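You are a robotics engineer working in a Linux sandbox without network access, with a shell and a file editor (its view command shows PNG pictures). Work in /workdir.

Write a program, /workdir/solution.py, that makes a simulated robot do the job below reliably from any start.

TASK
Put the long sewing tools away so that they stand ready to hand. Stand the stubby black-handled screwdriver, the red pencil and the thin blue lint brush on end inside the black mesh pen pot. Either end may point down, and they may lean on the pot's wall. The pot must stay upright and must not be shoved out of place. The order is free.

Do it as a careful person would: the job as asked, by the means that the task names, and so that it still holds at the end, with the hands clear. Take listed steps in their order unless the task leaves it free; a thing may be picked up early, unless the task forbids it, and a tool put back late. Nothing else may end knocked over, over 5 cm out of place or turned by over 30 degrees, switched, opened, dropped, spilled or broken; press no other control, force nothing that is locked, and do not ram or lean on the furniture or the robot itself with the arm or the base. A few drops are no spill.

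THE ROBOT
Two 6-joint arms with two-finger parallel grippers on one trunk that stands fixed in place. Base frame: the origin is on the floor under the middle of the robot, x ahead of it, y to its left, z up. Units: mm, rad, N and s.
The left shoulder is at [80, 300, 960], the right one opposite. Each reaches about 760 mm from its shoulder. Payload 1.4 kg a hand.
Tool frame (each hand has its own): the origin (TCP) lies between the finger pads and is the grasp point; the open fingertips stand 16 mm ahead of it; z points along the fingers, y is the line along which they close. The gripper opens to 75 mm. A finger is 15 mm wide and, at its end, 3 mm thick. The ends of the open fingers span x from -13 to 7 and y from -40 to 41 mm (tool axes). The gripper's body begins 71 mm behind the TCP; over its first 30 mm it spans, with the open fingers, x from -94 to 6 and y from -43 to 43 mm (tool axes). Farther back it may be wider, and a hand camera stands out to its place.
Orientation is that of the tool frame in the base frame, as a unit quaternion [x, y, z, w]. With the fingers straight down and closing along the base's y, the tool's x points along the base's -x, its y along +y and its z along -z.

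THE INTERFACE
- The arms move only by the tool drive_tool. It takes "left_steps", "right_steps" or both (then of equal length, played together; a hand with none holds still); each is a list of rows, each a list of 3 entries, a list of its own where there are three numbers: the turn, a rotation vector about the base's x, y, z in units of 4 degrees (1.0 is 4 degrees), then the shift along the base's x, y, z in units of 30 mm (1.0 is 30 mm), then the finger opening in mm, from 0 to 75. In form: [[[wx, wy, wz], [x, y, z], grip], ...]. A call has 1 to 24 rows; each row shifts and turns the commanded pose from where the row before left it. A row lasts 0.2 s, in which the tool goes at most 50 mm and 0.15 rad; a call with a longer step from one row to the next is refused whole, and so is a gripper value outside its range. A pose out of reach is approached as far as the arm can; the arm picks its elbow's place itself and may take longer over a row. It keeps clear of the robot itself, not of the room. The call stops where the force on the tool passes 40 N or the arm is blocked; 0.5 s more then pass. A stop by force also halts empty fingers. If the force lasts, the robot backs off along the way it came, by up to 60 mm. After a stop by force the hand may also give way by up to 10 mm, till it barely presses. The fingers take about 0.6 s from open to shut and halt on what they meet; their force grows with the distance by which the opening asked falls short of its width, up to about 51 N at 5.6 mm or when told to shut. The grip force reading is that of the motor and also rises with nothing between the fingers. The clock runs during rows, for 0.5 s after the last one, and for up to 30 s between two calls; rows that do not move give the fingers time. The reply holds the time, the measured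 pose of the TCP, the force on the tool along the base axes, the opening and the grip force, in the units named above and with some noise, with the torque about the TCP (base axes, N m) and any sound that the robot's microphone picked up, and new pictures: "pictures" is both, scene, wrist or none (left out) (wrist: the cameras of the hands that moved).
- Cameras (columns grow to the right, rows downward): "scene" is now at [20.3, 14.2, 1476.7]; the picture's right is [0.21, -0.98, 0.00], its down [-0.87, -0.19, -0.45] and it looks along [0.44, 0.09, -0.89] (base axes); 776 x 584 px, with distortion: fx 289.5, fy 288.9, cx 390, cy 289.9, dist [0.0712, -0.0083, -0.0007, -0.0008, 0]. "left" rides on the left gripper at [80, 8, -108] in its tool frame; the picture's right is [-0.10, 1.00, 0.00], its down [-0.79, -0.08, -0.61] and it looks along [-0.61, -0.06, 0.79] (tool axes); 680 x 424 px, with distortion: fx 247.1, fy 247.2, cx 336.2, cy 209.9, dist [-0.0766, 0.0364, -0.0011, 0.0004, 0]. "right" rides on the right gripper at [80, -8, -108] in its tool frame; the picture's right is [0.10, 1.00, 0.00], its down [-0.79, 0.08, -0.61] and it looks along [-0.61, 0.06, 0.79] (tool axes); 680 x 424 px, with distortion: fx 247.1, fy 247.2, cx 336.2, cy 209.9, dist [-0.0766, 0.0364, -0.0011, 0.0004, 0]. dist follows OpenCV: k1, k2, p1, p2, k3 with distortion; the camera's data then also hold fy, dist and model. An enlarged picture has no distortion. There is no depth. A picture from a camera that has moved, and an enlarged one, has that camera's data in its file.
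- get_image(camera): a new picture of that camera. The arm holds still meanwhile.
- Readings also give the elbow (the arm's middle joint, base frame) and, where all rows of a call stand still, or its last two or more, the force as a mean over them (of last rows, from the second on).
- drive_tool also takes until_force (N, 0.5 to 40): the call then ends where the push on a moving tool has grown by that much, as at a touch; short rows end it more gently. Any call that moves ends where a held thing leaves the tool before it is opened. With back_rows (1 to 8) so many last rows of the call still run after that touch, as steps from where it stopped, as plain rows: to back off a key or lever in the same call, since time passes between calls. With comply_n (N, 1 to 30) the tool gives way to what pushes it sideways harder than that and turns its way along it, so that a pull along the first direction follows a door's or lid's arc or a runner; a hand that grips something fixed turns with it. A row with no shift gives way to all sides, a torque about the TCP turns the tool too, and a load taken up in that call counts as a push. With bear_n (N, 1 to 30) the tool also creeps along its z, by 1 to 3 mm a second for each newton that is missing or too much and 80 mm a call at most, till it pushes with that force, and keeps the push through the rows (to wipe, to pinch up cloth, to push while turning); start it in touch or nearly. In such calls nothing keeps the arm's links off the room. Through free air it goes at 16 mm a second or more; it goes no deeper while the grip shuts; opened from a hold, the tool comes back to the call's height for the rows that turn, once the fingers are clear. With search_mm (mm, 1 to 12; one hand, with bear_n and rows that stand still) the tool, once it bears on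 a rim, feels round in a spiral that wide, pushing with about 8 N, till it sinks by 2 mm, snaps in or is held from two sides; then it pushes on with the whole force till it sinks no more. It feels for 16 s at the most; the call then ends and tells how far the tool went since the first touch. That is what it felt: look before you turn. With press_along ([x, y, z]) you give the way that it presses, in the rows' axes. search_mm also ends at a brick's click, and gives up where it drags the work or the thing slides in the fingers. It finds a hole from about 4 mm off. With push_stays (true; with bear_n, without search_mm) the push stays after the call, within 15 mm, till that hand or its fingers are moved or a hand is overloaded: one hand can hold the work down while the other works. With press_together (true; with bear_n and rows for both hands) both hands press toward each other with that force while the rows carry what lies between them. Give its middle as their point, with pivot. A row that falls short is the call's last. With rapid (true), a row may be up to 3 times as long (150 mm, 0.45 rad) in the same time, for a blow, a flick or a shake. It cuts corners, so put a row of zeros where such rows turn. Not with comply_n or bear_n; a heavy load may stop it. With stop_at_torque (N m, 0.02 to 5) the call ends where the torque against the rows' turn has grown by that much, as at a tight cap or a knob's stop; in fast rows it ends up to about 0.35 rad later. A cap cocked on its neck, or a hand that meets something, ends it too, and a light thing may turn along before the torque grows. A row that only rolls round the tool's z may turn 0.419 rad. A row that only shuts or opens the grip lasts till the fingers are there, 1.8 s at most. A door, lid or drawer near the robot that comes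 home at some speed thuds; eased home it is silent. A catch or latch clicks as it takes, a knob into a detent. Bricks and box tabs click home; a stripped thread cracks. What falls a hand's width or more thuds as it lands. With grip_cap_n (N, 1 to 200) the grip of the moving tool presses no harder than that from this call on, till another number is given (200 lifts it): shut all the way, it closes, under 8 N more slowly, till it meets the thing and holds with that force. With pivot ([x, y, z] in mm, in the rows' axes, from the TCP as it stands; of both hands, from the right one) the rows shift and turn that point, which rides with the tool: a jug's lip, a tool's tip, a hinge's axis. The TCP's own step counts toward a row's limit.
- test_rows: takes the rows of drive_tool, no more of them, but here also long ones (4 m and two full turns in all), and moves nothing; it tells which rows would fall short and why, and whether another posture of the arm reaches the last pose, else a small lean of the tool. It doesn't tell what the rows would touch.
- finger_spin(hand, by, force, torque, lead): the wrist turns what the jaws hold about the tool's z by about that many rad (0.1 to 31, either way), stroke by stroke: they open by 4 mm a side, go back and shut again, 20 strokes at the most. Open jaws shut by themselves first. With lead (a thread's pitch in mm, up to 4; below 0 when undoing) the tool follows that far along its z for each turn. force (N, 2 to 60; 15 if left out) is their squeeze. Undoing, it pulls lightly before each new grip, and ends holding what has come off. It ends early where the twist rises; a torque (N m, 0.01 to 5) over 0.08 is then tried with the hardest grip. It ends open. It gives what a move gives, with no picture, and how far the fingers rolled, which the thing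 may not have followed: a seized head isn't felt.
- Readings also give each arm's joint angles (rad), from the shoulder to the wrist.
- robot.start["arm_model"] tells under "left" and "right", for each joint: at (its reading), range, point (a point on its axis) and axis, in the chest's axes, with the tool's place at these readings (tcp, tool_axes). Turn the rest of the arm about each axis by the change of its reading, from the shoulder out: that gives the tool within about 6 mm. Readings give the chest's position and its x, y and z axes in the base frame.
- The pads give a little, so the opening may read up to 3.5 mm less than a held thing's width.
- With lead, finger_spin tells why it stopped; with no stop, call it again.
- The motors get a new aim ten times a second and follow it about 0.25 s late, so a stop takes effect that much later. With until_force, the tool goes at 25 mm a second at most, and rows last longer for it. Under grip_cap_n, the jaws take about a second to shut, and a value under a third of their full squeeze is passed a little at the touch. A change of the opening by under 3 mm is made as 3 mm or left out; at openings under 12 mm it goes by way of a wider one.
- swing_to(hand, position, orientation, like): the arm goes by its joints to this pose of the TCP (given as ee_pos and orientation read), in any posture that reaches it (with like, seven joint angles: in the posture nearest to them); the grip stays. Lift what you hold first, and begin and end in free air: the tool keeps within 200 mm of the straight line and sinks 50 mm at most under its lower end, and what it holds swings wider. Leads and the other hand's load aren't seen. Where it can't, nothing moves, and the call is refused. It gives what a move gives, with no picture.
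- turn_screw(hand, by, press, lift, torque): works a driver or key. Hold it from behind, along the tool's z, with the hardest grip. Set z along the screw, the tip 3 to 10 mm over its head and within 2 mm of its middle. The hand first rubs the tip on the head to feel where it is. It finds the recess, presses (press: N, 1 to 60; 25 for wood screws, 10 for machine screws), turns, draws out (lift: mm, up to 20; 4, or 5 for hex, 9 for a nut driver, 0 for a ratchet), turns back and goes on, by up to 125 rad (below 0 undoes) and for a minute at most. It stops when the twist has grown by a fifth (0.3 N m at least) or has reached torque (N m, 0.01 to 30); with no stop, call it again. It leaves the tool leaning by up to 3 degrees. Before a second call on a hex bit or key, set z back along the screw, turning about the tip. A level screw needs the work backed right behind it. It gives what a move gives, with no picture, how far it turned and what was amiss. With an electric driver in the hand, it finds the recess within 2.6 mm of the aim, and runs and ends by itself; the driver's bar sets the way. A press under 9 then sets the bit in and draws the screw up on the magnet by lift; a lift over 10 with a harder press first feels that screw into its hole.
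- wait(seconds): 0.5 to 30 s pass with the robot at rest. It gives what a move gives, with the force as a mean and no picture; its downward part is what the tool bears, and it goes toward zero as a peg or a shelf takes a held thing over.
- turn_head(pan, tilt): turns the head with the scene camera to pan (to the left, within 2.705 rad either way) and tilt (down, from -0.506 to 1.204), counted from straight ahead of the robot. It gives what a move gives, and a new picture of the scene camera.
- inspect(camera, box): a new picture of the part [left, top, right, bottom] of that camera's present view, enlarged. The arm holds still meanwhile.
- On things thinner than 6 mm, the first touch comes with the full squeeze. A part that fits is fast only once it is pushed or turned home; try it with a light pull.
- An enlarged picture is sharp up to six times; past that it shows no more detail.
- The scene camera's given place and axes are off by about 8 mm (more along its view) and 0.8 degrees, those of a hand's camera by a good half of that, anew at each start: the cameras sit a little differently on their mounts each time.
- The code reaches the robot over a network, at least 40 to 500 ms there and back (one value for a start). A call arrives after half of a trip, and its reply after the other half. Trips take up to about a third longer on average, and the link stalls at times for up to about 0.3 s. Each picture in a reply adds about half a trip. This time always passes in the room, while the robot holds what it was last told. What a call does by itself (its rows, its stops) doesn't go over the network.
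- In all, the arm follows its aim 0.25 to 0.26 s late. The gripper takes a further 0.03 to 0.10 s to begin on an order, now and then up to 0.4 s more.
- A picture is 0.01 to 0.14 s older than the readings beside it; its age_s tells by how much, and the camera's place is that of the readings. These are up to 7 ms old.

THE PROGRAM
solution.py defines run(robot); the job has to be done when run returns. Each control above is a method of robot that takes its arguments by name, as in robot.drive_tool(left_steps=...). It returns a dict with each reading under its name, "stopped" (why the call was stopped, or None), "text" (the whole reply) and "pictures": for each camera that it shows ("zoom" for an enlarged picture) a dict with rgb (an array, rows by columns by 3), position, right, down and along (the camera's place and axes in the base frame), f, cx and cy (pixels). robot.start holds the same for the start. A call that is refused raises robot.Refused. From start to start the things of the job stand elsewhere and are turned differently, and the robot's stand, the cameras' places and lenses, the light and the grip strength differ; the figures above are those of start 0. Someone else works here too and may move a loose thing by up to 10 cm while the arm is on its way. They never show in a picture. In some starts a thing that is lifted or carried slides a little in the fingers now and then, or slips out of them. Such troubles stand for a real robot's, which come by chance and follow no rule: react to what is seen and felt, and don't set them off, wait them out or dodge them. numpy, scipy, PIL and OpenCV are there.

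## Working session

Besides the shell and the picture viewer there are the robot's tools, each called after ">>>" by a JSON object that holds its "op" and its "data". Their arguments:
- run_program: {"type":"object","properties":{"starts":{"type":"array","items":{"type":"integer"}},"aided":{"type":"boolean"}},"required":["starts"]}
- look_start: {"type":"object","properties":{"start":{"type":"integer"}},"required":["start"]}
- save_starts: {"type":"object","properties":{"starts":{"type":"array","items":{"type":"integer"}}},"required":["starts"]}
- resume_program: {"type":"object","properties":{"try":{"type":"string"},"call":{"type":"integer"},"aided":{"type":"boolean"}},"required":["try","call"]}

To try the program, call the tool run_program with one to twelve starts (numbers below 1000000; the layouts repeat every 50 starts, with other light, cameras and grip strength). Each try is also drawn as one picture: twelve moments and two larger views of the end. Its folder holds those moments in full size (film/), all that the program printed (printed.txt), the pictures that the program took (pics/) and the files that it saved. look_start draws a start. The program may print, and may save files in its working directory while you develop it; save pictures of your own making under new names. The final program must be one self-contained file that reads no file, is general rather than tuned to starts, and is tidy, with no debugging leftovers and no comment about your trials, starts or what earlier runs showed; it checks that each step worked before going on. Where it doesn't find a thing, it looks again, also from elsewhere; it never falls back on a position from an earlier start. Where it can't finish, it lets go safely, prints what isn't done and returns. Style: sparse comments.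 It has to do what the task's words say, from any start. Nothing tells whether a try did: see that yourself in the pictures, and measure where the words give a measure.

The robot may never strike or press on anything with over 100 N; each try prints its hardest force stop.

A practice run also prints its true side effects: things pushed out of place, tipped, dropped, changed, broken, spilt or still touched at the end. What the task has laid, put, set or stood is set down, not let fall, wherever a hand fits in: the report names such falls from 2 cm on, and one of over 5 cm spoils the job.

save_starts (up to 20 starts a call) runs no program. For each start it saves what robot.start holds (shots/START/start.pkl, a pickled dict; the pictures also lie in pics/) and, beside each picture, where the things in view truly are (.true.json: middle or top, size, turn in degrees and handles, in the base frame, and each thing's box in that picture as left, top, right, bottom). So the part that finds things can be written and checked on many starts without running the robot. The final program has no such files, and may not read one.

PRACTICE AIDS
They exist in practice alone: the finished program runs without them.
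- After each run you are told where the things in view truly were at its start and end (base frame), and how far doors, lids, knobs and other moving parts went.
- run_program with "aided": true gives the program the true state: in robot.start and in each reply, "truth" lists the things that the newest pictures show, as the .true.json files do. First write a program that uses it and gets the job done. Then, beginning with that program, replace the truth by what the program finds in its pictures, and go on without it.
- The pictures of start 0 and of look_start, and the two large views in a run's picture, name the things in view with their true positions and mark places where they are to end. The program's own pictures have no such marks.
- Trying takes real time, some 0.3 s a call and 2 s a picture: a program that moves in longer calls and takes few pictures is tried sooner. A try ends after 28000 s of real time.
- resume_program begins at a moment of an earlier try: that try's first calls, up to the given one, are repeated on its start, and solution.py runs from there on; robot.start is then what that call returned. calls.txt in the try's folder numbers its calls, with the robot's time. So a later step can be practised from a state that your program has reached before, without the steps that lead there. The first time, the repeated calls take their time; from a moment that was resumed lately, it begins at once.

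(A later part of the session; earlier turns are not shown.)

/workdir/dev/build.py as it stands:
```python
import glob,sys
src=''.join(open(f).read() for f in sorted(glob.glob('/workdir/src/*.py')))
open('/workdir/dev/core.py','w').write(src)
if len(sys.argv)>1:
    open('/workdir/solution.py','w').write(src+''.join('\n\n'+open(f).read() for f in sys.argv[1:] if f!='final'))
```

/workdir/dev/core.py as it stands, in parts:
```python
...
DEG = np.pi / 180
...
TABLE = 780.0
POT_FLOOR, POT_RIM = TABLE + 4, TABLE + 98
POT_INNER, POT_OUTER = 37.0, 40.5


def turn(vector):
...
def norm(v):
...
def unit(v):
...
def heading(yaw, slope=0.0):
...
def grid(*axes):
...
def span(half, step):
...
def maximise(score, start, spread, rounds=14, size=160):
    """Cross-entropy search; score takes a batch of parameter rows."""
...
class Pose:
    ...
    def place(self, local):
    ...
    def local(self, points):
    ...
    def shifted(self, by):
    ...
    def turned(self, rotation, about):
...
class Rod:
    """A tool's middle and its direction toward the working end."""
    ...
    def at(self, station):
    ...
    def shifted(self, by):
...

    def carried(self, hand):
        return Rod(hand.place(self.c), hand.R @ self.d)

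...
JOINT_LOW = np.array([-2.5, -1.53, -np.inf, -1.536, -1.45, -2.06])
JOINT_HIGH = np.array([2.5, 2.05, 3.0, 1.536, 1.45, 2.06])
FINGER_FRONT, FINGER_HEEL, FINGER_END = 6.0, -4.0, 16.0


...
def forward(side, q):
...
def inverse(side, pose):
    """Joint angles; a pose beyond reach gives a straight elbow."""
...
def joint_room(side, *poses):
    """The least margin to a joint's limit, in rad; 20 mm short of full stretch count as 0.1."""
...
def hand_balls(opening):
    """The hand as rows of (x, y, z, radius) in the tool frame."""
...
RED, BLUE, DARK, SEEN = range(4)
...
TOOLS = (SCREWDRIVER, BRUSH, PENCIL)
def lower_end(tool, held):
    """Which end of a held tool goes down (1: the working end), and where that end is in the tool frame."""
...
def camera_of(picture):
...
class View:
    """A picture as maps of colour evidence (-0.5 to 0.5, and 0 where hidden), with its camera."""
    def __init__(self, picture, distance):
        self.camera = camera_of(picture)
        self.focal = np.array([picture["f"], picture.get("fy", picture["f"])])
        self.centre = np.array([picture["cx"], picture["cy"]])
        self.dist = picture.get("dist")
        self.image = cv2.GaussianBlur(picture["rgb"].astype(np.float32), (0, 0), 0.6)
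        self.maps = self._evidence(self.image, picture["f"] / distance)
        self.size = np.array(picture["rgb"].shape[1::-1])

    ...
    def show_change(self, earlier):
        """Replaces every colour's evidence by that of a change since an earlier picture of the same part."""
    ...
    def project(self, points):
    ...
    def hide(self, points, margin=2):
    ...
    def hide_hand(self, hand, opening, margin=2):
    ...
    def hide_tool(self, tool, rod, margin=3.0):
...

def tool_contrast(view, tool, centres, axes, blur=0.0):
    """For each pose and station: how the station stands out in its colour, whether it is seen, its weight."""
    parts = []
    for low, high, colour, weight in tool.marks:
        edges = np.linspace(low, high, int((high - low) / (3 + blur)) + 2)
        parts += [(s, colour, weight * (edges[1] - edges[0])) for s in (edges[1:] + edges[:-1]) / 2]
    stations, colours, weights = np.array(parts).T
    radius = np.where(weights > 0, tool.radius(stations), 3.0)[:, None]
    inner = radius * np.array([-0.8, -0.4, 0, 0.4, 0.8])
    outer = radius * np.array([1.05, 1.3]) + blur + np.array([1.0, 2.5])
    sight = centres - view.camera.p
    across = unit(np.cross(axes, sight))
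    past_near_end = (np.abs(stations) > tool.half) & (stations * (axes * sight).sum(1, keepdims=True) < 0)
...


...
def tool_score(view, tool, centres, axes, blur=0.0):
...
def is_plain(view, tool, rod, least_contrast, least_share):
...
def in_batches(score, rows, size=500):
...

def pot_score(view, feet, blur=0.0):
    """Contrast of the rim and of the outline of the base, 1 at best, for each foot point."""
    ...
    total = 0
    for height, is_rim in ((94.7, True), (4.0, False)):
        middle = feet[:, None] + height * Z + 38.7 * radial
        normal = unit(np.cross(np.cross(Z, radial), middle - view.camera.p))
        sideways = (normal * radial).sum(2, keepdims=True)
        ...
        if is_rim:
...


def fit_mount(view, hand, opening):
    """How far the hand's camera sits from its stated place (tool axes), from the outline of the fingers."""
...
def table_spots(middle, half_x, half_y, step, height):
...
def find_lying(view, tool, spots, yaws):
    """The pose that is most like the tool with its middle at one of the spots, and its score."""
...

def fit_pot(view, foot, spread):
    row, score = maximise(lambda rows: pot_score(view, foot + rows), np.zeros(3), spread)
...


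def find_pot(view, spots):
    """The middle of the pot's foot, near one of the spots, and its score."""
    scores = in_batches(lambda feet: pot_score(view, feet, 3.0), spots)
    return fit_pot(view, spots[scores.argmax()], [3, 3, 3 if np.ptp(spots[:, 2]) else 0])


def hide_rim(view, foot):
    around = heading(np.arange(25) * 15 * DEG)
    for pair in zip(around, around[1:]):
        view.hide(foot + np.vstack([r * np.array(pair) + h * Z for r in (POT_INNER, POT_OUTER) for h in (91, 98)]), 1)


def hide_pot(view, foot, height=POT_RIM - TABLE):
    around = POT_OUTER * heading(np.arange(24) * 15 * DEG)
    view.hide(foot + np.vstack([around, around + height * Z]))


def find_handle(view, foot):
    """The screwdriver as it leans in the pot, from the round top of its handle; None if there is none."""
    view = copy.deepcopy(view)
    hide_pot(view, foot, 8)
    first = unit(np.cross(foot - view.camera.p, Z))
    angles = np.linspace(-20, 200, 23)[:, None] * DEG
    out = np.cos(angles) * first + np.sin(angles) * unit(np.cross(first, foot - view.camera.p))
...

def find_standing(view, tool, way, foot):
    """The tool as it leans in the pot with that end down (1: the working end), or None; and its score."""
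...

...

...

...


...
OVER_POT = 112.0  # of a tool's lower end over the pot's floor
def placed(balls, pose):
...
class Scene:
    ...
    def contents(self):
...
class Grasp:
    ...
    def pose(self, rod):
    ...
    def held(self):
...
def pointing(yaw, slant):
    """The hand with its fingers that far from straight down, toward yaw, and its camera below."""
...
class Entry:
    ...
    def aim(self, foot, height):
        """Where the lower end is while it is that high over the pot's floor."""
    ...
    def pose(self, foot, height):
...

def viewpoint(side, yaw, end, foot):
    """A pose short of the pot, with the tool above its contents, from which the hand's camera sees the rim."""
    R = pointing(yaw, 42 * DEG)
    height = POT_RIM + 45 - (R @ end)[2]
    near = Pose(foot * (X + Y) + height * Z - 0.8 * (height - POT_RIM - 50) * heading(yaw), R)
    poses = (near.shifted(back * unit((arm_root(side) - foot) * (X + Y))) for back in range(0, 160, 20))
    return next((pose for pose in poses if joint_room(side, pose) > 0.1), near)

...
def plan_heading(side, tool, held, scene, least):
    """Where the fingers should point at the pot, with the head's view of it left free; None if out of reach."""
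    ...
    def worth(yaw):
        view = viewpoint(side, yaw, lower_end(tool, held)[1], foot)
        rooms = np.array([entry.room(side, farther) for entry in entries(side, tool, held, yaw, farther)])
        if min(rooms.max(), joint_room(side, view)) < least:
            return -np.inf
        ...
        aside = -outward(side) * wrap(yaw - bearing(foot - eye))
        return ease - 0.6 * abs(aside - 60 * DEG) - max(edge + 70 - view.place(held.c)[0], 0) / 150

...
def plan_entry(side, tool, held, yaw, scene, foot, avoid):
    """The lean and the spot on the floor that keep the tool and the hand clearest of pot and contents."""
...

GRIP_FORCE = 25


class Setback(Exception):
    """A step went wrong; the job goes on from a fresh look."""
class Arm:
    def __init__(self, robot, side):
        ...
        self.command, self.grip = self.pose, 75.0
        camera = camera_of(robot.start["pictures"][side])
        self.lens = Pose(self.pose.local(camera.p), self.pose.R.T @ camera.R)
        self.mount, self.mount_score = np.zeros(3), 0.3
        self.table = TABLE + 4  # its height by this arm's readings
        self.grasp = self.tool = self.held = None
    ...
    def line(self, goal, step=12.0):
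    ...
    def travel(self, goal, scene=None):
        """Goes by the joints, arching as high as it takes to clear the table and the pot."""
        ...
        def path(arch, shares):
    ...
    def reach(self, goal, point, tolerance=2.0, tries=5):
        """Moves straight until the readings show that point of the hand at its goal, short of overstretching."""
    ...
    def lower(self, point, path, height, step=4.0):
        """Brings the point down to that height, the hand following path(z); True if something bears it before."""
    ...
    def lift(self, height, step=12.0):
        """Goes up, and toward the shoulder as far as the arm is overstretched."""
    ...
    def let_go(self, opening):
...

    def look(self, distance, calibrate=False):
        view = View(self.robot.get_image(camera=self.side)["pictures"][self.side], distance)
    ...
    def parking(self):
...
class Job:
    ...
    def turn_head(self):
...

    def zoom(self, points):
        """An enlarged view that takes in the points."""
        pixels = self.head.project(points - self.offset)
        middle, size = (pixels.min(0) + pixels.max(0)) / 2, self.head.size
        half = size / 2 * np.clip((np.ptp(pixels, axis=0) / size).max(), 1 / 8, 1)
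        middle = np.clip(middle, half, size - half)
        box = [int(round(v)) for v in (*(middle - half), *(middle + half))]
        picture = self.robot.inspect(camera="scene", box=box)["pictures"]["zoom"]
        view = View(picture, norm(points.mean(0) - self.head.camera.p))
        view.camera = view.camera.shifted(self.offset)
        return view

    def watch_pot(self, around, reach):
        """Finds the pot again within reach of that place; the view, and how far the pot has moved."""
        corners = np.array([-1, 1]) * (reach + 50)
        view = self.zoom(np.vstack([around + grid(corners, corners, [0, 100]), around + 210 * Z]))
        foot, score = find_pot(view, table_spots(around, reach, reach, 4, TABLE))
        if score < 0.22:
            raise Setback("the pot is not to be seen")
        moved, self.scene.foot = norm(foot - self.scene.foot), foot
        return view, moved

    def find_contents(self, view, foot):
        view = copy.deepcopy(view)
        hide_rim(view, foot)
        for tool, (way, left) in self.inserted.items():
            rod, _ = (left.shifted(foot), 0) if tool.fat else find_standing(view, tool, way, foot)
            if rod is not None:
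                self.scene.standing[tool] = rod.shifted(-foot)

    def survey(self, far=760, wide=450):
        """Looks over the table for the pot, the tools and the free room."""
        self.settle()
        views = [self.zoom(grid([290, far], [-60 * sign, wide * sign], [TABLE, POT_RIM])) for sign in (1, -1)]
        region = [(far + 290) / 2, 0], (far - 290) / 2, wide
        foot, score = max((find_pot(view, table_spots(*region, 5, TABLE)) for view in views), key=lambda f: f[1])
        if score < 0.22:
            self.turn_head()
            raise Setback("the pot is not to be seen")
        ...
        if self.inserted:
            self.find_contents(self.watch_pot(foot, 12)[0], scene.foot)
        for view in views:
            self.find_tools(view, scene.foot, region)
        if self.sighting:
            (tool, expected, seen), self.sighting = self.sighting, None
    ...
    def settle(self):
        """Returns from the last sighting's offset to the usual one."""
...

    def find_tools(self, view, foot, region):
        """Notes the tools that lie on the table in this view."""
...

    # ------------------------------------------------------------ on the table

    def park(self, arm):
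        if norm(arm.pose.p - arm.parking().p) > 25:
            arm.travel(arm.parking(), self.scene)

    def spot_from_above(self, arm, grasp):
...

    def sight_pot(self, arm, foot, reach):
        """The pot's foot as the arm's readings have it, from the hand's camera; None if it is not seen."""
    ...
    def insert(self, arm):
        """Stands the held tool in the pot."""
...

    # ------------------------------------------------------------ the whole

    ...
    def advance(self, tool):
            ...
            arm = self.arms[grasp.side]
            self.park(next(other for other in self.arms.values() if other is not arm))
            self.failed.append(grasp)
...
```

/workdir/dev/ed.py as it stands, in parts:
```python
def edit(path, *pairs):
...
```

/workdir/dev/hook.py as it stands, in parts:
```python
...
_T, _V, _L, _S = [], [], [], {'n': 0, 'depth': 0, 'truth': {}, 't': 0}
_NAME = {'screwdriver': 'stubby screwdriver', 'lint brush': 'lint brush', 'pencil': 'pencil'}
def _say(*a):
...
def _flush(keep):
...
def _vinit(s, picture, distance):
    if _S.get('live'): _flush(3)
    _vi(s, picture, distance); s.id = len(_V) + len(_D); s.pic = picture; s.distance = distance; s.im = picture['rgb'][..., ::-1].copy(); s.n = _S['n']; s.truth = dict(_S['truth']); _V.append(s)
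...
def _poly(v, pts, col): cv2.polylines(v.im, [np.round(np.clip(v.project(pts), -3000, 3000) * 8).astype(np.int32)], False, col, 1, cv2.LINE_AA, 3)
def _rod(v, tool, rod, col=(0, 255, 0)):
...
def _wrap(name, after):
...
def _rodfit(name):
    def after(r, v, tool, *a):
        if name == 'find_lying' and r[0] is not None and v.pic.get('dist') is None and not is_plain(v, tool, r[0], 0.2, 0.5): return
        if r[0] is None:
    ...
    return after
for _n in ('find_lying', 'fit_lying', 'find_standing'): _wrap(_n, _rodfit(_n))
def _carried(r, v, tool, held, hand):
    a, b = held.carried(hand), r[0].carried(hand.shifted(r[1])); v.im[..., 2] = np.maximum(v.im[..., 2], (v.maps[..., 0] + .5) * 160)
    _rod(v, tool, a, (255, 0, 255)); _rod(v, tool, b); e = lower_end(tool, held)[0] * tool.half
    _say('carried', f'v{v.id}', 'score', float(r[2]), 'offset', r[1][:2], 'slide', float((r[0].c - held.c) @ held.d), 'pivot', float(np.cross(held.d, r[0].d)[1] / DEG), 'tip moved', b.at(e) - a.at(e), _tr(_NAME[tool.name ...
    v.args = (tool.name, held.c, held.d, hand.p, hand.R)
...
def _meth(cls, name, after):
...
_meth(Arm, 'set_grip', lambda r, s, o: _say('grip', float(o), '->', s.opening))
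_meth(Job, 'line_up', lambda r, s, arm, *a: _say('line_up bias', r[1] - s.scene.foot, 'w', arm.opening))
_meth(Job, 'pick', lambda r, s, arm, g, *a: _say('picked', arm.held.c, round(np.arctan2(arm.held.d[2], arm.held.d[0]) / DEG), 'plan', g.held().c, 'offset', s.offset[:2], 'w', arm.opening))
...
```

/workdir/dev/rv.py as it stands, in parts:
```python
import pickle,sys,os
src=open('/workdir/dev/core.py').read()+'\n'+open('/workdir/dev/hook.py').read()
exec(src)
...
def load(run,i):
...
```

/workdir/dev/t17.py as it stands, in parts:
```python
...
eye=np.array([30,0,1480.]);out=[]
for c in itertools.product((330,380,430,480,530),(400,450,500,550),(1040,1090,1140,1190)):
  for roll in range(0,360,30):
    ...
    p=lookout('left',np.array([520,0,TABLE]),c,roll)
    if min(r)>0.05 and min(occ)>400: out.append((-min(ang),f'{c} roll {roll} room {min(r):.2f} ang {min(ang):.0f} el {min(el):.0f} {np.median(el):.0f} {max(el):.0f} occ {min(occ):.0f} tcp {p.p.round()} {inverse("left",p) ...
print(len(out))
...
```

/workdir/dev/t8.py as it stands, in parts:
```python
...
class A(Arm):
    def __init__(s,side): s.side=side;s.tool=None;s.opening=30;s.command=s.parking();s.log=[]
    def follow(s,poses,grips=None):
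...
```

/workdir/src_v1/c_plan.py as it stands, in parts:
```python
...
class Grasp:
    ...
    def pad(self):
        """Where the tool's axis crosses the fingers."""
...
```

```bash
cd /workdir && sed -i 's/if min(r)>0.05 and min(occ)>400: out.append((-min(ang)/if min(occ)>330: out.append((-min(r)/; s/itertools.product((330,380,430,480,530),(400,450,500,550),(1040,1090,1140,1190))/itertools.product((280,330,380,430,480,530),(350,400,450,500),(990,1040,1090,1140,1190))/' dev/t17.py && python3 dev/t17.py
```

```text
1136
(280, 350, 1190) roll 300 room -0.11 ang 30 el 26 36 60 occ 348 tcp [ 331.  232. 1153.] [-0.14 -0.29  1.48  1.32 -0.41  1.15]
(280, 350, 1140) roll 270 room -0.14 ang 32 el 22 31 55 occ 346 tcp [ 355.  241. 1119.] [ 0.04 -0.12  1.47  1.31 -0.64  0.85]
(280, 400, 990) roll 270 room -0.15 ang 47 el 9 13 26 occ 346 tcp [ 348.  286. 1012.] [ 0.41 -0.18  2.08  0.99 -1.08  1.29]
(280, 350, 1190) roll 330 room -0.17 ang 30 el 26 36 60 occ 334 tcp [ 311.  230. 1138.] [-0.23 -0.6   1.86  1.09 -0.32  1.53]
(330, 350, 1190) roll 300 room -0.18 ang 31 el 27 38 63 occ 366 tcp [ 368.  228. 1149.] [-0.11 -0.13  1.35  1.36 -0.46  1.29]
(280, 350, 1090) roll 240 room -0.19 ang 34 el 18 26 49 occ 346 tcp [ 375.  256. 1075.] [ 0.22  0.05  1.55  1.28 -0.88  0.62]
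(330, 400, 990) roll 270 room -0.19 ang 48 el 10 14 28 occ 339 tcp [ 387.  280. 1011.] [ 0.33  0.01  1.9   1.03 -1.08  1.34]
(280, 400, 1040) roll 270 room -0.22 ang 43 el 13 19 36 occ 370 tcp [ 349.  285. 1049.] [ 0.35 -0.18  1.88  1.16 -0.97  1.23]
(280, 350, 1040) roll 210 room -0.26 ang 38 el 14 21 42 occ 332 tcp [ 387.  270. 1022.] [ 0.35  0.26  1.67  1.22 -1.11  0.43]
(330, 400, 1040) roll 270 room -0.26 ang 44 el 14 20 38 occ 364 tcp [ 388.  279. 1047.] [ 0.28  0.01  1.71  1.19 -0.96  1.29]
(280, 400, 1090) roll 300 room -0.28 ang 39 el 17 24 43 occ 391 tcp [ 327.  274. 1080.] [ 0.25 -0.47  1.98  1.09 -0.82  1.49]
(280, 400, 990) roll 240 room -0.30 ang 47 el 9 13 26 occ 366 tcp [ 369.  300. 1006.] [ 0.45  0.18  1.78  1.29 -1.13  1.12]
(380, 350, 1190) roll 300 room -0.30 ang 32 el 28 39 64 occ 351 tcp [ 403.  225. 1146.] [-0.09  0.05  1.17  1.44 -0.51  1.44]
(380, 400, 990) roll 270 room -0.30 ang 50 el 10 15 29 occ 346 tcp [ 424.  274. 1009.] [ 0.28  0.22  1.67  1.16 -1.07  1.45]
(280, 350, 1090) roll 120 room -0.31 ang 34 el 18 26 49 occ 338 tcp [354. 286. 998.] [ 0.56  0.32  2.12  1.11 -1.34 -0.68]
(280, 400, 1090) roll 270 room -0.31 ang 39 el 17 24 43 occ 404 tcp [ 349.  285. 1086.] [ 0.3  -0.14  1.65  1.33 -0.87  1.2 ]
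(330, 400, 1090) roll 300 room -0.31 ang 40 el 18 25 46 occ 399 tcp [ 364.  271. 1077.] [ 0.21 -0.28  1.86  1.1  -0.83  1.57]
(280, 400, 1140) roll 300 room -0.32 ang 37 el 21 29 49 occ 429 tcp [ 326.  276. 1119.] [ 0.2  -0.38  1.73  1.28 -0.72  1.48]
(330, 400, 1140) roll 300 room -0.32 ang 38 el 22 30 52 occ 438 tcp [ 363.  272. 1116.] [ 0.17 -0.21  1.6   1.3  -0.73  1.57]
(280, 350, 1190) roll 270 room -0.34 ang 30 el 26 36 60 occ 386 tcp [ 354.  242. 1158.] [ 0.01  0.02  1.12  1.57 -0.56  0.85]
(280, 350, 1090) roll 210 room -0.35 ang 34 el 18 26 49 occ 361 tcp [ 385.  272. 1059.] [ 0.33  0.26  1.47  1.41 -1.01  0.39]
(330, 350, 1190) roll 330 room -0.35 ang 31 el 27 38 63 occ 337 tcp [ 347.  229. 1134.] [-0.14 -0.44  1.78  1.1  -0.44  1.71]
(280, 350, 1140) roll 240 room -0.36 ang 32 el 22 31 55 occ 382 tcp [ 374.  257. 1113.] [ 0.19  0.13  1.26  1.51 -0.79  0.6 ]
(330, 400, 1090) roll 270 room -0.36 ang 40 el 18 25 46 occ 400 tcp [ 388.  279. 1083.] [ 0.24  0.05  1.48  1.38 -0.86  1.26]
(280, 400, 1040) roll 240 room -0.36 ang 43 el 13 19 36 occ 389 tcp [ 369.  299. 1042.] [ 0.41  0.16  1.61  1.41 -1.04  1.03]
```

```bash
cd /workdir && cat > dev/t17.py <<'E'
from core import *
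import pickle
np.set_printoptions(precision=2,suppress=True)
S=pickle.load(open('shots/0/start.pkl','rb'))
class Rb: start=S
arm=Arm(Rb,'left');v=View(S['pictures']['left'],300);v.hide_hand(arm.pose,10,4)
dist=cv2.distanceTransform(np.pad((v.maps[...,3]>0).astype(np.uint8),1),cv2.DIST_L2,5)[1:-1,1:-1]
eye=np.array([30,0,1480.]);feet=grid([380,520,660],[-120,30,170],[TABLE])
pts=np.vstack([feet+d for d in([40,0,0],[-40,0,0],[0,40,0],[0,0,230],[25,0,200],[-25,0,200])])
B=hand_balls(10)
def ev(q):
    p=forward('left',q);v.camera=Pose(p.place(arm.lens.p),p.R@arm.lens.R);c=v.camera.p
    px=v.project(pts);k=np.clip(px,0,[679,423]);m=(dist[k[:,1].astype(int),k[:,0].astype(int)]-norm(px-k)).min()
    s=unit(feet+100*Z-c);ang=np.arccos((s*unit(feet+100*Z-eye)).sum(1))/DEG;el=-np.arcsin(s[:,2])/DEG
    b=placed(B,p);k=(eye[2]-TABLE)/(eye[2]-b[:,2]);occ=(b[:,1]*k-b[:,3]*k).min()
    return p,c,m,ang,el,occ,joint_room('left',p),(b[:,2]-b[:,3]).min(),(b[:,0]+b[:,3]).max()
def sc(rows):
    o=[]
    for q in rows:
        p,c,m,ang,el,occ,r,z,x=ev(q)
        o.append(min(ang.min(),52)+0.5*min(m-28,0)+0.2*min(occ-470,0)+100*min(r-.15,0)+min(el.min()-19,0)+0.2*min(z-980,0)+0.2*min(580-x,0)-0.01*norm(c-[520,30,880])-100*np.abs(inverse('left',p)-q).max())
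    return np.array(o)
rng=np.random.default_rng(1);res=[]
Q=rng.uniform([-.2,-.6,.8,-.5,-1.3,-2],[1,.8,2.4,1.4,1.3,2],(6000,6));s=sc(Q)
for q in Q[np.argsort(-s)[:8]]:
    q,b=maximise(sc,q,[.15]*6,22,80);p,c,m,ang,el,occ,r,z,x=ev(q)
    print(f'{b:.1f}',q,'tcp',p.p.round(),'cam',c.round(),f'm {m:.0f} ang {ang.min():.0f}-{ang.max():.0f} el {el.min():.0f}-{el.max():.0f} occ {occ:.0f} r {r:.2f} z {z:.0f} x {x:.0f}',p.R[:,2],p.R[:,0])
E
python3 dev/t17.py
```

```text
46.0 [ 0.8   0.58  1.35  1.27 -1.18 -1.91] tcp [ 477.  485. 1054.] cam [ 446.  552. 1165.] m 28 ang 55-76 el 22-36 occ 724 r 0.15 z 980 x 494 [ 0.65 -0.66 -0.38] [0.52 0.02 0.85]
45.5 [ 0.68  0.28  1.05  1.29 -0.76  1.4 ] tcp [ 440.  500. 1132.] cam [ 345.  592. 1148.] m 28 ang 52-74 el 19-32 occ 949 r 0.15 z 1115 x 457 [ 0.71 -0.31 -0.63] [-0.3   0.68 -0.67]
33.6 [ 0.11  0.39  1.19  1.05 -0.44  1.05] tcp [ 526.  317. 1040.] cam [ 453.  420. 1080.] m 0 ang 52-77 el 19-38 occ 470 r 0.23 z 1022 x 565 [ 0.49 -0.37 -0.79] [-0.35  0.75 -0.56]
33.6 [ 0.28  0.14  2.   -0.17 -1.26  1.78] tcp [ 535.  285. 1087.] cam [ 545.  418. 1093.] m 0 ang 59-84 el 21-41 occ 470 r 0.19 z 1047 x 563 [ 0.54 -0.84 -0.12] [ 0.82  0.55 -0.17]
46.2 [ 0.7  -0.23  1.96  0.54 -1.23  1.76] tcp [ 416.  414. 1135.] cam [ 369.  538. 1128.] m 28 ang 52-73 el 19-34 occ 773 r 0.22 z 1098 x 435 [ 0.8  -0.56 -0.21] [ 0.42  0.78 -0.45]
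33.6 [ 0.26  0.01  2.05 -0.03 -1.15  1.83] tcp [ 514.  282. 1091.] cam [ 516.  414. 1104.] m 0 ang 55-80 el 22-43 occ 470 r 0.23 z 1056 x 533 [ 0.59 -0.79 -0.18] [ 0.77  0.61 -0.17]
33.6 [ 0.1   0.45  1.09  1.11 -0.41  1.04] tcp [ 533.  316. 1040.] cam [ 460.  418. 1084.] m 0 ang 52-77 el 20-39 occ 470 r 0.17 z 1023 x 575 [ 0.47 -0.36 -0.81] [-0.37  0.76 -0.54]
33.5 [ 0.25  0.    2.04  0.01 -1.08  1.78] tcp [ 517.  285. 1087.] cam [ 511.  417. 1100.] m 0 ang 55-80 el 22-42 occ 470 r 0.28 z 1055 x 534 [ 0.62 -0.75 -0.22] [ 0.72  0.66 -0.21]
```

```bash
cd /workdir && python3 - <<'E'
s=open('dev/t17.py').read()
s=s[:s.index('rng=np.random')]
s+='''
for q in ([.7,-.23,1.96,.54,-1.23,1.76],[.6,-.2,1.95,.5,-1.2,1.75],[.55,-.2,1.95,.5,-1.2,1.8],[.6,-.25,2.0,.55,-1.25,1.8],[.55,-.25,2.0,.55,-1.2,1.8],[.5,-.25,1.95,.55,-1.15,1.8],[.6,-.2,2.0,.5,-1.25,1.8],[.6,-.2,2.0,.5,-1.3,1.8]):
    q=np.array(q);p,c,m,ang,el,occ,r,z,x=ev(q)
    print(q,'tcp',p.p.round(),'cam',c.round(),f'm {m:.0f} ang {ang.min():.0f}-{ang.max():.0f} el {el.min():.0f}-{el.max():.0f} occ {occ:.0f} r {r:.2f} z {z:.0f} x {x:.0f}',v.project(feet[[0,2,4,6,8]]+100*Z).round().tolist())
print(forward('right',q*[-1,1,1,1,-1,-1]).p)
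'''
exec(s.replace('from core','import sys;sys.path.insert(0,"dev")\nfrom core'))
E
```

```text
[ 0.7  -0.23  1.96  0.54 -1.23  1.76] tcp [ 417.  415. 1134.] cam [ 369.  539. 1127.] m 27 ang 52-74 el 19-34 occ 772 r 0.22 z 1098 x 435 [[198.0, 243.0], [130.0, 207.0], [212.0, 172.0], [253.0, 156.0], [234.0, 75.0]]
[ 0.6  -0.2   1.95  0.5  -1.2   1.75] tcp [ 436.  388. 1131.] cam [ 397.  516. 1126.] m 9 ang 53-74 el 20-35 occ 724 r 0.25 z 1097 x 454 [[205.0, 237.0], [127.0, 207.0], [215.0, 164.0], [259.0, 145.0], [233.0, 59.0]]
[ 0.55 -0.2   1.95  0.5  -1.2   1.8 ] tcp [ 441.  370. 1132.] cam [ 410.  499. 1132.] m -3 ang 52-73 el 21-37 occ 692 r 0.25 z 1102 x 459 [[215.0, 233.0], [129.0, 208.0], [218.0, 159.0], [264.0, 137.0], [228.0, 48.0]]
[ 0.6  -0.25  2.    0.55 -1.25  1.8 ] tcp [ 420.  372. 1127.] cam [ 388.  500. 1120.] m -29 ang 52-73 el 20-36 occ 693 r 0.20 z 1090 x 438 [[208.0, 221.0], [128.0, 187.0], [217.0, 145.0], [261.0, 127.0], [234.0, 31.0]]
[ 0.55 -0.25  2.    0.55 -1.2   1.8 ] tcp [ 425.  360. 1123.] cam [ 394.  490. 1120.] m -30 ang 52-73 el 20-37 occ 662 r 0.25 z 1090 x 443 [[215.0, 222.0], [133.0, 188.0], [224.0, 146.0], [269.0, 127.0], [242.0, 30.0]]
[ 0.5  -0.25  1.95  0.55 -1.15  1.8 ] tcp [ 434.  351. 1138.] cam [ 404.  481. 1141.] m -20 ang 51-71 el 22-40 occ 668 r 0.26 z 1110 x 452 [[218.0, 227.0], [127.0, 197.0], [222.0, 151.0], [269.0, 131.0], [231.0, 34.0]]
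[ 0.6  -0.2   2.    0.5  -1.25  1.8 ] tcp [ 431.  379. 1118.] cam [ 399.  508. 1110.] m -13 ang 53-75 el 19-34 occ 689 r 0.20 z 1081 x 449 [[211.0, 227.0], [134.0, 199.0], [220.0, 153.0], [263.0, 133.0], [237.0, 43.0]]
[ 0.6 -0.2  2.   0.5 -1.3  1.8] tcp [ 429.  372. 1123.] cam [ 402.  502. 1111.] m -44 ang 53-75 el 19-35 occ 685 r 0.15 z 1081 x 447 [[206.0, 217.0], [123.0, 191.0], [212.0, 142.0], [257.0, 120.0], [226.0, 24.0]]
[ 429.23 -372.34 1122.51]
```

```bash
cd /workdir && cp -r src src_v3 && python3 - <<'E'
import sys; sys.path.insert(0,'dev')
from ed import edit
edit('src/b_see.py',
('''        self.dist = picture.get("dist")
''','''        self.dist, self.distance = picture.get("dist"), distance
'''),
('''def tool_contrast(view''','''def zoom(robot, camera, whole, points):
    """An enlarged part of a camera's whole view that takes in the points."""
    pixels = whole.project(points)
    middle, size = (pixels.min(0) + pixels.max(0)) / 2, whole.size
    half = size / 2 * np.clip((np.ptp(pixels, axis=0) / size).max(), 1 / 8, 1)
    middle = np.clip(middle, half, size - half)
    box = [int(round(v)) for v in (*(middle - half), *(middle + half))]
    view = View(robot.inspect(camera=camera, box=box)["pictures"]["zoom"], norm(points.mean(0) - whole.camera.p))
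    view.request = {"camera": camera, "box": box}
    return view


def zoom_again(robot, earlier):
    view = View(robot.inspect(**earlier.request)["pictures"]["zoom"], earlier.distance)
    view.camera = earlier.camera
    return view


def column(foot, radius, low, high):
    around = foot + radius * heading(np.arange(24) * 15 * DEG)
    return np.vstack([around + low * Z, around + high * Z])


def tool_contrast(view'''),
('''def pot_score(view, feet, blur=0.0):''','''def pot_score(view, feet, blur=0.0, tilts=np.zeros((1, 3))):'''),
('''        middle = feet[:, None] + height * Z + 38.7 * radial
''','''        ring = height * Z + 38.7 * radial
        middle = feet[:, None] + ring + np.cross(tilts[:, None], ring - POT_TOP)
'''),
('''def fit_pot(view, foot, spread):''','''def hide_rim''','''def find_pot(view, spots):
    """The middle of the pot's foot, near one of the spots, and its score."""
    start = spots[in_batches(lambda feet: pot_score(view, feet, 3.0), spots).argmax()]
    row, score = maximise(lambda rows: pot_score(view, start + rows), np.zeros(3), [3, 3, 0])
    return start + row, score


def find_tilted_pot(view, foot, reach):
    """The pot in a view whose camera's pose is in doubt: its foot if it stood upright, its tilt and its score."""
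    along = unit(foot + POT_TOP - view.camera.p)
    across = unit(np.cross(along, Z))
    axes = np.array([across, np.cross(along, across), along])

    def score(rows, blur=0.0):
        return pot_score(view, foot + rows[:, :3] @ axes, blur, rows[:, 3:] @ np.array([X, Y]))

    rows = grid(span(reach, 4), span(reach, 4), [0], span(5 * DEG, 5 * DEG), span(5 * DEG, 5 * DEG))
    start = rows[in_batches(lambda r: score(r, 2.5), rows).argmax()]
    row, best = maximise(score, start, [2, 2, 15, 3 * DEG, 3 * DEG], 20)
    return foot + row[:3] @ axes, np.append(row[3:], 0), best


'''),
('''def hide_rim''',None,'''def hide_rim_and_floor(view, foot):
    around = heading(np.arange(25) * 15 * DEG)
    for pair in zip(around, around[1:]):
        view.hide(foot + np.vstack([r * np.array(pair) + h * Z for r in (POT_INNER, POT_OUTER) for h in (91, 98)]), 1)
    view.hide(column(foot, POT_OUTER, 0, 8), 1)


def find_standing(views, tool, way, foot):
    """The tool as it leans in the pot with that end down (1: the working end), or None; and its score."""
    low_room, high_room = (POT_INNER - 13, 50) if tool.fat else (POT_INNER - 3, POT_INNER - 3)

    def poses(rows):
        low = np.column_stack([rows[:, :2], np.full(len(rows), POT_FLOOR - TABLE)])
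        up = unit(np.column_stack([rows[:, 2:] - rows[:, :2], np.full(len(rows), POT_RIM - POT_FLOOR)]))
        return foot + low + tool.half * up, -way * up

    def outside(rows):
        return np.maximum(norm(rows[:, :2]) - low_room, 0) + np.maximum(norm(rows[:, 2:]) - high_room, 0)

    def score(rows, blur=0.0):
        return sum(tool_score(view, tool, *poses(rows), blur) for view in views) - outside(rows)

    rows = grid(*[span(room, room / 5) for room in (low_room, low_room, high_room, high_room)])
    rows = rows[outside(rows) < 1]
    row, best = maximise(score, rows[in_batches(lambda r: score(r, 2.0), rows).argmax()], [4, 4, 4, 4])
    return Rod(*(part[0] for part in poses(row[None]))) if best > 7 else None, best


def fit_carried(views, tool, held, hand):
    """The held tool where the changes in the views show it, and the lower of its scores in them."""
    way, rod = lower_end(tool, held)[0], held.carried(hand)
    marks = [(max(tool.half - 90, -20), tool.half - 1, 1.0), (tool.half + 2, tool.half + 14, -1.0)]
    outline = replace(tool, marks=[(*sorted((way * a, way * b)), DARK, weight) for a, b, weight in marks])
    station = (FINGER_END * Z - held.c) @ held.d
    hinges = np.array([hand.R[:, 1], np.cross(rod.d, hand.R[:, 1])])
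    spread = np.array([10, 10, 10, 7 * DEG, 3 * DEG])

    def poses(rows):
        axes = Rotation.from_rotvec(rows[:, 3:] @ hinges).apply(rod.d)
        return rod.at(station) + rows[:, :3] - station * axes, axes

    def scores(rows, blur=0.0):
        return np.array([tool_score(view, outline, *poses(rows), blur) for view in views])

    def score(rows, blur=0.0):
        return scores(rows, blur).sum(0) - np.log1p((rows / spread) ** 2).sum(1)

    rows = grid(span(30, 5), span(30, 5), span(30, 10) - 10, span(30 * DEG, 6 * DEG), [0])
    row, _ = maximise(score, rows[in_batches(lambda r: score(r, 2.5), rows).argmax()], 0.5 * spread, 22)
    return Rod(*(part[0] for part in poses(row[None]))), scores(row[None]).min()
'''))
edit('src/a_geo.py',('''POT_INNER, POT_OUTER = 37.0, 40.5
''','''POT_INNER, POT_OUTER = 37.0, 40.5
POT_TOP = (POT_RIM - TABLE) * Z  # from its foot
'''))
edit('src/c_plan.py',
('''def viewpoint(side, yaw, end, foot):
    """A pose short of the pot, with the tool above its contents, from which the hand's camera sees the rim."""
    R = pointing(yaw, 42 * DEG)
    height = POT_RIM + 45 - (R @ end)[2]
    near = Pose(foot * (X + Y) + height * Z - 0.8 * (height - POT_RIM - 50) * heading(yaw), R)
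''','''def approach(side, yaw, end, foot):
    """A pose short of the pot, with the tool's lower end above its contents."""
    R = pointing(yaw, 45 * DEG)
    near = Pose(foot + POT_TOP + 55 * Z - 110 * heading(yaw) - R @ end, R)
'''),
("view = viewpoint(side, yaw, lower_end(tool, held)[1], foot)","short = approach(side, yaw, lower_end(tool, held)[1], foot)"),
("joint_room(side, view)) < least","joint_room(side, short)) < least"),
("view.place(held.c)[0]","short.place(held.c)[0]"))
edit('src/d_arm.py',
('''        camera = camera_of(robot.start["pictures"][side])
        self.lens = Pose(self.pose.local(camera.p), self.pose.R.T @ camera.R)
''','''        self.whole = View(robot.start["pictures"][side], 300)
        self.lens = Pose(self.pose.local(self.whole.camera.p), self.pose.R.T @ self.whole.camera.R)
'''),
('''    def look(self, distance, calibrate=False):''',None,'''    def camera(self):
        return Pose(self.pose.place(self.lens.p), self.pose.R @ self.lens.R)

    def look(self, distance, calibrate=False):
        view = View(self.robot.get_image(camera=self.side)["pictures"][self.side], distance)
        view.camera = self.camera()
        if calibrate:
            mount, score = fit_mount(view, self.pose, self.opening)
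            if score > self.mount_score:
                self.mount, self.mount_score = mount, score
        view.camera = view.camera.shifted(self.pose.R @ self.mount)
        view.hide_hand(self.pose, self.opening)
        return view

    def zoom(self, points):
        self.whole.camera = self.camera()
        return zoom(self.robot, self.side, self.whole, points)
'''),
('''GRIP_FORCE = 25
''','''GRIP_FORCE = 25
# Joint angles of a free left arm: out of the head's way, with the hand's camera on the table's middle.
LOOKOUTS = np.array([[0.7, -0.23, 1.96, 0.54, -1.23, 1.76], [0.55, -0.45, 1.9, 0.85, -0.95, 1.6]])
'''),
('''        self.table = TABLE + 4''','''        self.lookouts = [forward(side, q * (1 if side == "left" else [-1, 1, 1, 1, -1, -1])) for q in LOOKOUTS]
        self.table = TABLE + 4'''))
edit('src/d_arm.py',('''[forward(side, q * (1 if side == "left" else [-1, 1, 1, 1, -1, -1])) for q in LOOKOUTS]''','''[forward(side, q) for q in LOOKOUTS * (1 if side == "left" else MIRROR)]'''))
edit('src/a_geo.py',('''FINGER_FRONT, FINGER_HEEL''','''FINGER_FRONT, FINGER_HEEL''','')) if 0 else None
edit('src/a_geo.py',('''JOINT_HIGH = np.array([2.5, 2.05, 3.0, 1.536, 1.45, 2.06])
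''','''JOINT_HIGH = np.array([2.5, 2.05, 3.0, 1.536, 1.45, 2.06])
MIRROR = np.array([-1, 1, 1, 1, -1, -1])
'''))
edit('src/e_job.py',
('''    def zoom(self, points):''','''    def survey(''','''    def zoom(self, points):
        view = zoom(self.robot, "scene", self.head, points - self.offset)
        view.camera = view.camera.shifted(self.offset)
        return view

    def side_view(self, arm, radius, height):
        """The room about the pot from a free hand's camera, set to agree with the head; None if it isn't seen."""
        for _ in arm.lookouts:
            self.park(arm)
            seen = self.scene.foot
            for doubt in (72, 8):
                view = arm.zoom(column(seen, radius + doubt, -doubt / 2, height + doubt / 2))
                seen, tilt, score = find_tilted_pot(view, seen, doubt)
            if score > 0.17:
                view.camera = view.camera.turned(turn(-tilt), seen + POT_TOP).shifted(self.scene.foot - seen)
                return view
            arm.lookouts.reverse()
        return None

    def locate_pot(self, view, reach):
        """Finds the pot again within reach of its last place; returns how far it has moved."""
        foot, score = find_pot(view, table_spots(self.scene.foot, reach, reach, 4, TABLE))
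        if score < 0.22:
            raise Setback("the pot is not to be seen")
        moved, self.scene.foot = norm(foot - self.scene.foot), foot
        return moved

    def find_contents(self, views):
        """Notes how the tools that were put into the pot stand in it."""
        scene, views = self.scene, copy.deepcopy([view for view in views if view])
        for view in views:
            hide_rim_and_floor(view, scene.foot)
        for tool, way in self.inserted.items():
            rod, _ = find_standing(views, tool, way, scene.foot)
            if rod:
                scene.standing[tool] = rod.shifted(-scene.foot)

'''),
('''            self.find_contents(self.watch_pot(foot, 12)[0], scene.foot)
''','''            above = self.zoom(column(foot, 60, 0, 180))
            self.locate_pot(above, 12)
            self.find_contents([above] + [self.side_view(arm, 50, 160) for arm in self.arms.values()])
'''),
('''self.find_tools(view, scene.foot, region)
        if self.sighting''','''self.find_tools(view, region)
        if self.sighting'''),
('''    def find_tools(self, view, foot, region):''','''    # ------------------------------------------------------------ on the table''','''    def find_tools(self, view, region):
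        """Notes the tools that lie on the table in this view."""
        scene = self.scene
        view.hide(column(scene.foot, POT_OUTER, 0, POT_RIM - TABLE))
        for tool, rod in scene.standing.items():
            view.hide_tool(tool, rod.shifted(scene.foot))
        for tool in TOOLS:
            rod, score = find_lying(view, tool, table_spots(*region, 3, TABLE + tool.axis_height), (0, 2 * np.pi))
            if score > scene.scores.get(tool, 0.3 * tool.half) and is_plain(view, tool, rod, 0.33, 0.5):
                scene.lying[tool], scene.scores[tool] = rod, score
                scene.standing.pop(tool, None)
                self.inserted.pop(tool, None)

    def search(self, tool):
        """Looks for a missing tool over more of the table, then behind the pot with each hand's camera."""
        self.turn_head()
        self.survey(900, 620)
        for arm in self.arms.values():
            if tool in self.scene.lying or tool in self.scene.standing:
                return
            view = self.side_view(arm, 220, 100)
            if view:
                self.find_tools(view, (self.scene.foot, 200, 200))

'''),
('''        if norm(arm.pose.p - arm.parking().p) > 25:
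            arm.travel(arm.parking(), self.scene)
''','''        if norm(arm.command.p - arm.lookouts[0].p) > 5:
            arm.travel(arm.lookouts[0], self.scene)

    def other(self, arm):
        return next(other for other in self.arms.values() if other is not arm)
'''),
('''self.park(next(other for other in self.arms.values() if other is not arm))''','''self.park(self.other(arm))'''),
('''    def sight_pot(''','''    # ------------------------------------------------------------ the whole''','''    def wait_by_pot(self, arm):
        """Carries the tool to just short of the pot; returns the hand's heading and the pot from two sides."""
        scene = self.scene
        for _ in range(4):
            yaw = plan_heading(arm.side, arm.tool, arm.held, scene, -0.03)
            if yaw is None:
                raise Setback("the pot is out of this hand's reach")
            arm.travel(approach(arm.side, yaw, lower_end(arm.tool, arm.held)[1], scene.foot), scene)
            above = self.zoom(np.vstack([column(scene.foot, 150, 0, 100), scene.foot + 230 * Z]))
            moved = self.locate_pot(above, 112)
            beside = self.side_view(self.other(arm), 55, 220) if moved < 20 else None
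            if beside:
                if moved > 4:
                    self.find_contents([above, beside])
                return yaw, [above, beside]
        raise Setback("the pot is not seen from two sides")

    def line_up(self, arm, blocked):
        """Brings the tool over the pot; returns its way in and the pot's foot in the arm's readings, or None."""
        tool, scene = arm.tool, self.scene
        yaw, earlier = self.wait_by_pot(arm)
        foot, height = scene.foot, OVER_POT + 32
        entry = plan_entry(arm.side, tool, arm.held, yaw, scene, foot, blocked)
        arm.line(entry.pose(foot, height + 12), 15.0)
        for _ in range(4):
            arm.reach(entry.pose(foot, height), entry.end, 3.0, 3)
            views = [zoom_again(self.robot, view) for view in earlier]
            if self.locate_pot(views[0], 112) > 4:
                break
            for view, before in zip(views, earlier):
                view.show_change(before)
            seen, score = fit_carried(views, tool, arm.held, arm.pose.shifted(scene.foot - foot))
            if score < 3:
                break
            arm.held = arm.held.pivoted(FINGER_END * Z, seen.d @ arm.pose.R)
            foot = scene.foot + arm.pose.place(arm.held.c) - seen.c
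            entry, height = plan_entry(arm.side, tool, arm.held, yaw, scene, foot, blocked), OVER_POT
            if norm(entry.pose(foot, height).p - arm.pose.p) < 9:
                return entry, foot
        else:
            return entry, foot
        arm.lift(30)
        return None, None

    def insert(self, arm):
        """Stands the held tool in the pot."""
        tool, blocked = arm.tool, []

        def descend(height, step):
            floor = foot[2] + entry.spot[2]
            return arm.lower(entry.end, lambda z: entry.pose(foot, z - floor), floor + height, step)

        self.settle()
        for _ in range(5):
            entry, foot = self.line_up(arm, blocked)
            if entry is None:
                continue
            arm.reach(entry.pose(foot, OVER_POT), entry.end, 2.0, 4)
            if not descend(16, 7.0):
                descend(2, 4.0)
            if arm.pose.place(entry.end)[2] - entry.aim(foot, 0)[2] < 16:
                self.inserted[tool] = lower_end(tool, arm.held)[0]
                arm.let_go(arm.opening + (9 if tool.fat else 14))
                return
            blocked.append(entry.aim(0, 70))
            arm.line(entry.pose(foot, OVER_POT + 30))
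        raise Setback(f"the {tool.name} does not go down into the pot")

'''))
edit('src/a_geo.py',('''    def carried(self, hand):''','''    def pivoted(self, near, d):
        """Turned into the direction d about its point that is nearest to near."""
        station = (near - self.c) @ self.d
        return Rod(self.at(station) - station * d, d)

    def carried(self, hand):'''))
edit('dev/hook.py',
('''def _carried(r, v, tool, held, hand):''','''_wrap('fit_carried\'''','''def _carried(r, views, tool, held, hand):
    a, b = held.carried(hand), r[0]; e = lower_end(tool, held)[0] * tool.half
    for v in views:
        v.im[..., 2] = np.maximum(v.im[..., 2], (v.maps[..., 0] + .5) * 160); _rod(v, tool, a, (255, 0, 255)); _rod(v, tool, b); v.args = (tool.name, held.c, held.d, hand.p, hand.R)
    t = _S['truth']; err = b.c - _S['job'].scene.foot - (np.array(t[_NAME[tool.name]]['centre']) - np.array(t['pen pot']['centre'][:2] + [780])) if t else ''
    _say('carried', f'v{views[0].id}', 'score', float(r[1]), 'turn', (np.cross(a.d, b.d) @ hand.R) / DEG, 'tip moved', b.at(e) - a.at(e), 'ERR', err)
def _standing(r, views, tool, way, foot):
    if r[0]:
        for v in views: _rod(v, tool, r[0])
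    t = _S['truth']; err = r[0].c - foot - (np.array(t[_NAME[tool.name]]['centre']) - np.array(t['pen pot']['centre'][:2] + [780])) if t and r[0] else ''
    _say('standing', [v.id for v in views], tool.name, 'score', float(r[1]), *((r[0].c - foot, 'lean', round(np.arccos(abs(r[0].d[2])) / DEG), [round(float(tool_score(v, tool, r[0].c[None], r[0].d[None])[0])) for v in views]) if r[0] else ()), 'ERR', err)
    for v in views: _S.setdefault('feet', {})[v.id] = foot
_wrap('find_standing', _standing)
def _tilted(r, v, foot, reach):
    for h in (98, 0): _poly(v, r[0] + POT_TOP + ((h - 98) * Z + 40.5 * heading(np.arange(41) * 9 * DEG)) @ turn(r[1]).T, (0, 255, 255))
    _say('side', f'v{v.id}', r[0] - foot, r[1][:2] / DEG, float(r[2]))
_wrap('find_tilted_pot', _tilted)
_ji = Job.__init__
Job.__init__ = lambda s, r: (_S.update(job=s), _ji(s, r))[1]
'''),
("for _n in ('find_lying', 'fit_lying', 'find_standing')","for _n in ('find_lying', 'fit_lying')"),
("_meth(Job, 'line_up', lambda r, s, arm, *a: _say(","_meth(Job, 'line_up', lambda r, s, arm, *a: r[0] and _say("),
("_flush(3)","_flush(7)"),
("not is_plain(v, tool, r[0], 0.2, 0.5): return","not is_plain(v, tool, r[0], 0.29, 0.5): return"))
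E
sed -i 's/s.command=s.parking()/s.command=forward(side,LOOKOUTS[0]*(1 if side=="left" else MIRROR))/; s/viewpoint(/approach(/' dev/t8.py
python3 dev/build.py dev/hook.py && python3 -m pyflakes dev/core.py 2>&1 | head; python3 - <<'E'
import sys;sys.path.insert(0,'dev')
s=open('dev/t17.py').read()
s=s[:s.index('rng=np.random')]
s+='''
for q in ([0.55, -0.45, 1.9, 0.85, -0.95, 1.6],[.68,.28,1.05,1.29,-.76,1.4],[.6,-.4,1.9,.7,-1.0,1.6],[.6,-.4,1.9,.6,-1.0,1.7],[.5,-.4,1.85,.7,-.9,1.7],[.55,-.3,1.7,.75,-.95,1.7]):
    q=np.array(q);p,c,m,ang,el,occ,r,z,x=ev(q)
    print(q,'tcp',p.p.round(),'cam',c.round(),f'm {m:.0f} ang {ang.min():.0f}-{ang.max():.0f} el {el.min():.0f}-{el.max():.0f} occ {occ:.0f} r {r:.2f} z {z:.0f} x {x:.0f}',v.project(feet[[0,2,4,6,8]]+100*Z).round().tolist())
'''
exec(s)
E
```

```text
python3.13: No module named pyflakes
[ 0.55 -0.45  1.9   0.85 -0.95  1.6 ] tcp [ 370.  361. 1150.] cam [ 308.  479. 1155.] m -0 ang 46-63 el 22-41 occ 717 r 0.46 z 1128 x 388 [[198.0, 218.0], [143.0, 140.0], [232.0, 143.0], [274.0, 147.0], [278.0, 52.0]]
[ 0.68  0.28  1.05  1.29 -0.76  1.4 ] tcp [ 440.  501. 1132.] cam [ 345.  592. 1148.] m 26 ang 52-74 el 19-32 occ 950 r 0.15 z 1115 x 457 [[110.0, 225.0], [97.0, 156.0], [185.0, 184.0], [225.0, 199.0], [262.0, 143.0]]
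[ 0.6 -0.4  1.9  0.7 -1.   1.6] tcp [ 390.  385. 1163.] cam [ 327.  502. 1165.] m 19 ang 47-65 el 22-40 occ 772 r 0.45 z 1137 x 408 [[186.0, 240.0], [118.0, 175.0], [211.0, 164.0], [255.0, 161.0], [246.0, 71.0]]
[ 0.6 -0.4  1.9  0.6 -1.   1.7] tcp [ 401.  392. 1184.] cam [ 340.  510. 1195.] m 9 ang 47-64 el 24-43 occ 787 r 0.36 z 1157 x 419 [[203.0, 266.0], [124.0, 218.0], [212.0, 191.0], [256.0, 179.0], [227.0, 97.0]]
[ 0.5  -0.4   1.85  0.7  -0.9   1.7 ] tcp [ 402.  369. 1181.] cam [ 344.  488. 1198.] m 10 ang 46-62 el 25-45 occ 745 r 0.36 z 1159 x 420 [[210.0, 256.0], [131.0, 201.0], [222.0, 180.0], [268.0, 172.0], [241.0, 85.0]]
[ 0.55 -0.3   1.7   0.75 -0.95  1.7 ] tcp [ 415.  389. 1205.] cam [ 356.  507. 1218.] m 15 ang 46-63 el 26-45 occ 861 r 0.36 z 1181 x 433 [[196.0, 259.0], [111.0, 207.0], [206.0, 185.0], [254.0, 175.0], [224.0, 92.0]]
```

```bash
cd /workdir && sed -i 's/\[0.55, -0.45, 1.9, 0.85, -0.95, 1.6\]/[0.55, -0.3, 1.7, 0.75, -0.95, 1.7]/' src/d_arm.py && python3 dev/build.py dev/hook.py && python3 dev/t8.py 0 2 14 28 | sed 's/  */ /g'
```

```text
0 Sr s-27 p-6 l0 r0.12 g95 e112 |r2 p28 l0 y56 sl60+7 r0.24 e121/121/125 Sr s20 p18 l-28 r0.11 g26 e99 |r2 p25 l0 y56 sl58+7 r0.17 e99/99/116 Sl s0 p6 l-36 r0.16 g49 e139 |l2 p25 l0 y64 sl65+0 r0.22 e139/102/102 8
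2 |r2 p28 l-7 y58 sl60+14 r0.04 e85/59/136 Sr s5 p6 l-20 r0.16 g159 e122 |r2 p25 l0 y58 sl65+7 r0.13 e122/122/126 Sl s0 p6 l28 r0.16 g72 e162 |l2 p25 l0 y62 sl65+7 r0.14 e160/85/111 7
14 Sr s-27 p-6 l0 r0.17 g119 e97 |r2 p28 l0 y66 sl60+0 r0.59 e97/37/37 Sr s5 p-36 l0 r0.19 g26 e162 |r2 p25 l0 y66 sl58+0 r0.48 e162/33/45 Sl s0 p-18 l0 r0.15 g113 e122 |l2 p25 l0 y61 sl65+0 r0.39 e122/59/59 10
28 Sr s-27 p6 l0 r0.29 g90 e137 |r2 p28 l0 y60 sl56+0 r0.65 e135/22/32 Sr s5 p6 l0 r0.11 g251 e202 |r2 p25 l0 y60 sl58+0 r0.60 e200/41/41 |l2 p25 l0 y60 sl65+0 r0.70 e143/65/65 7
```

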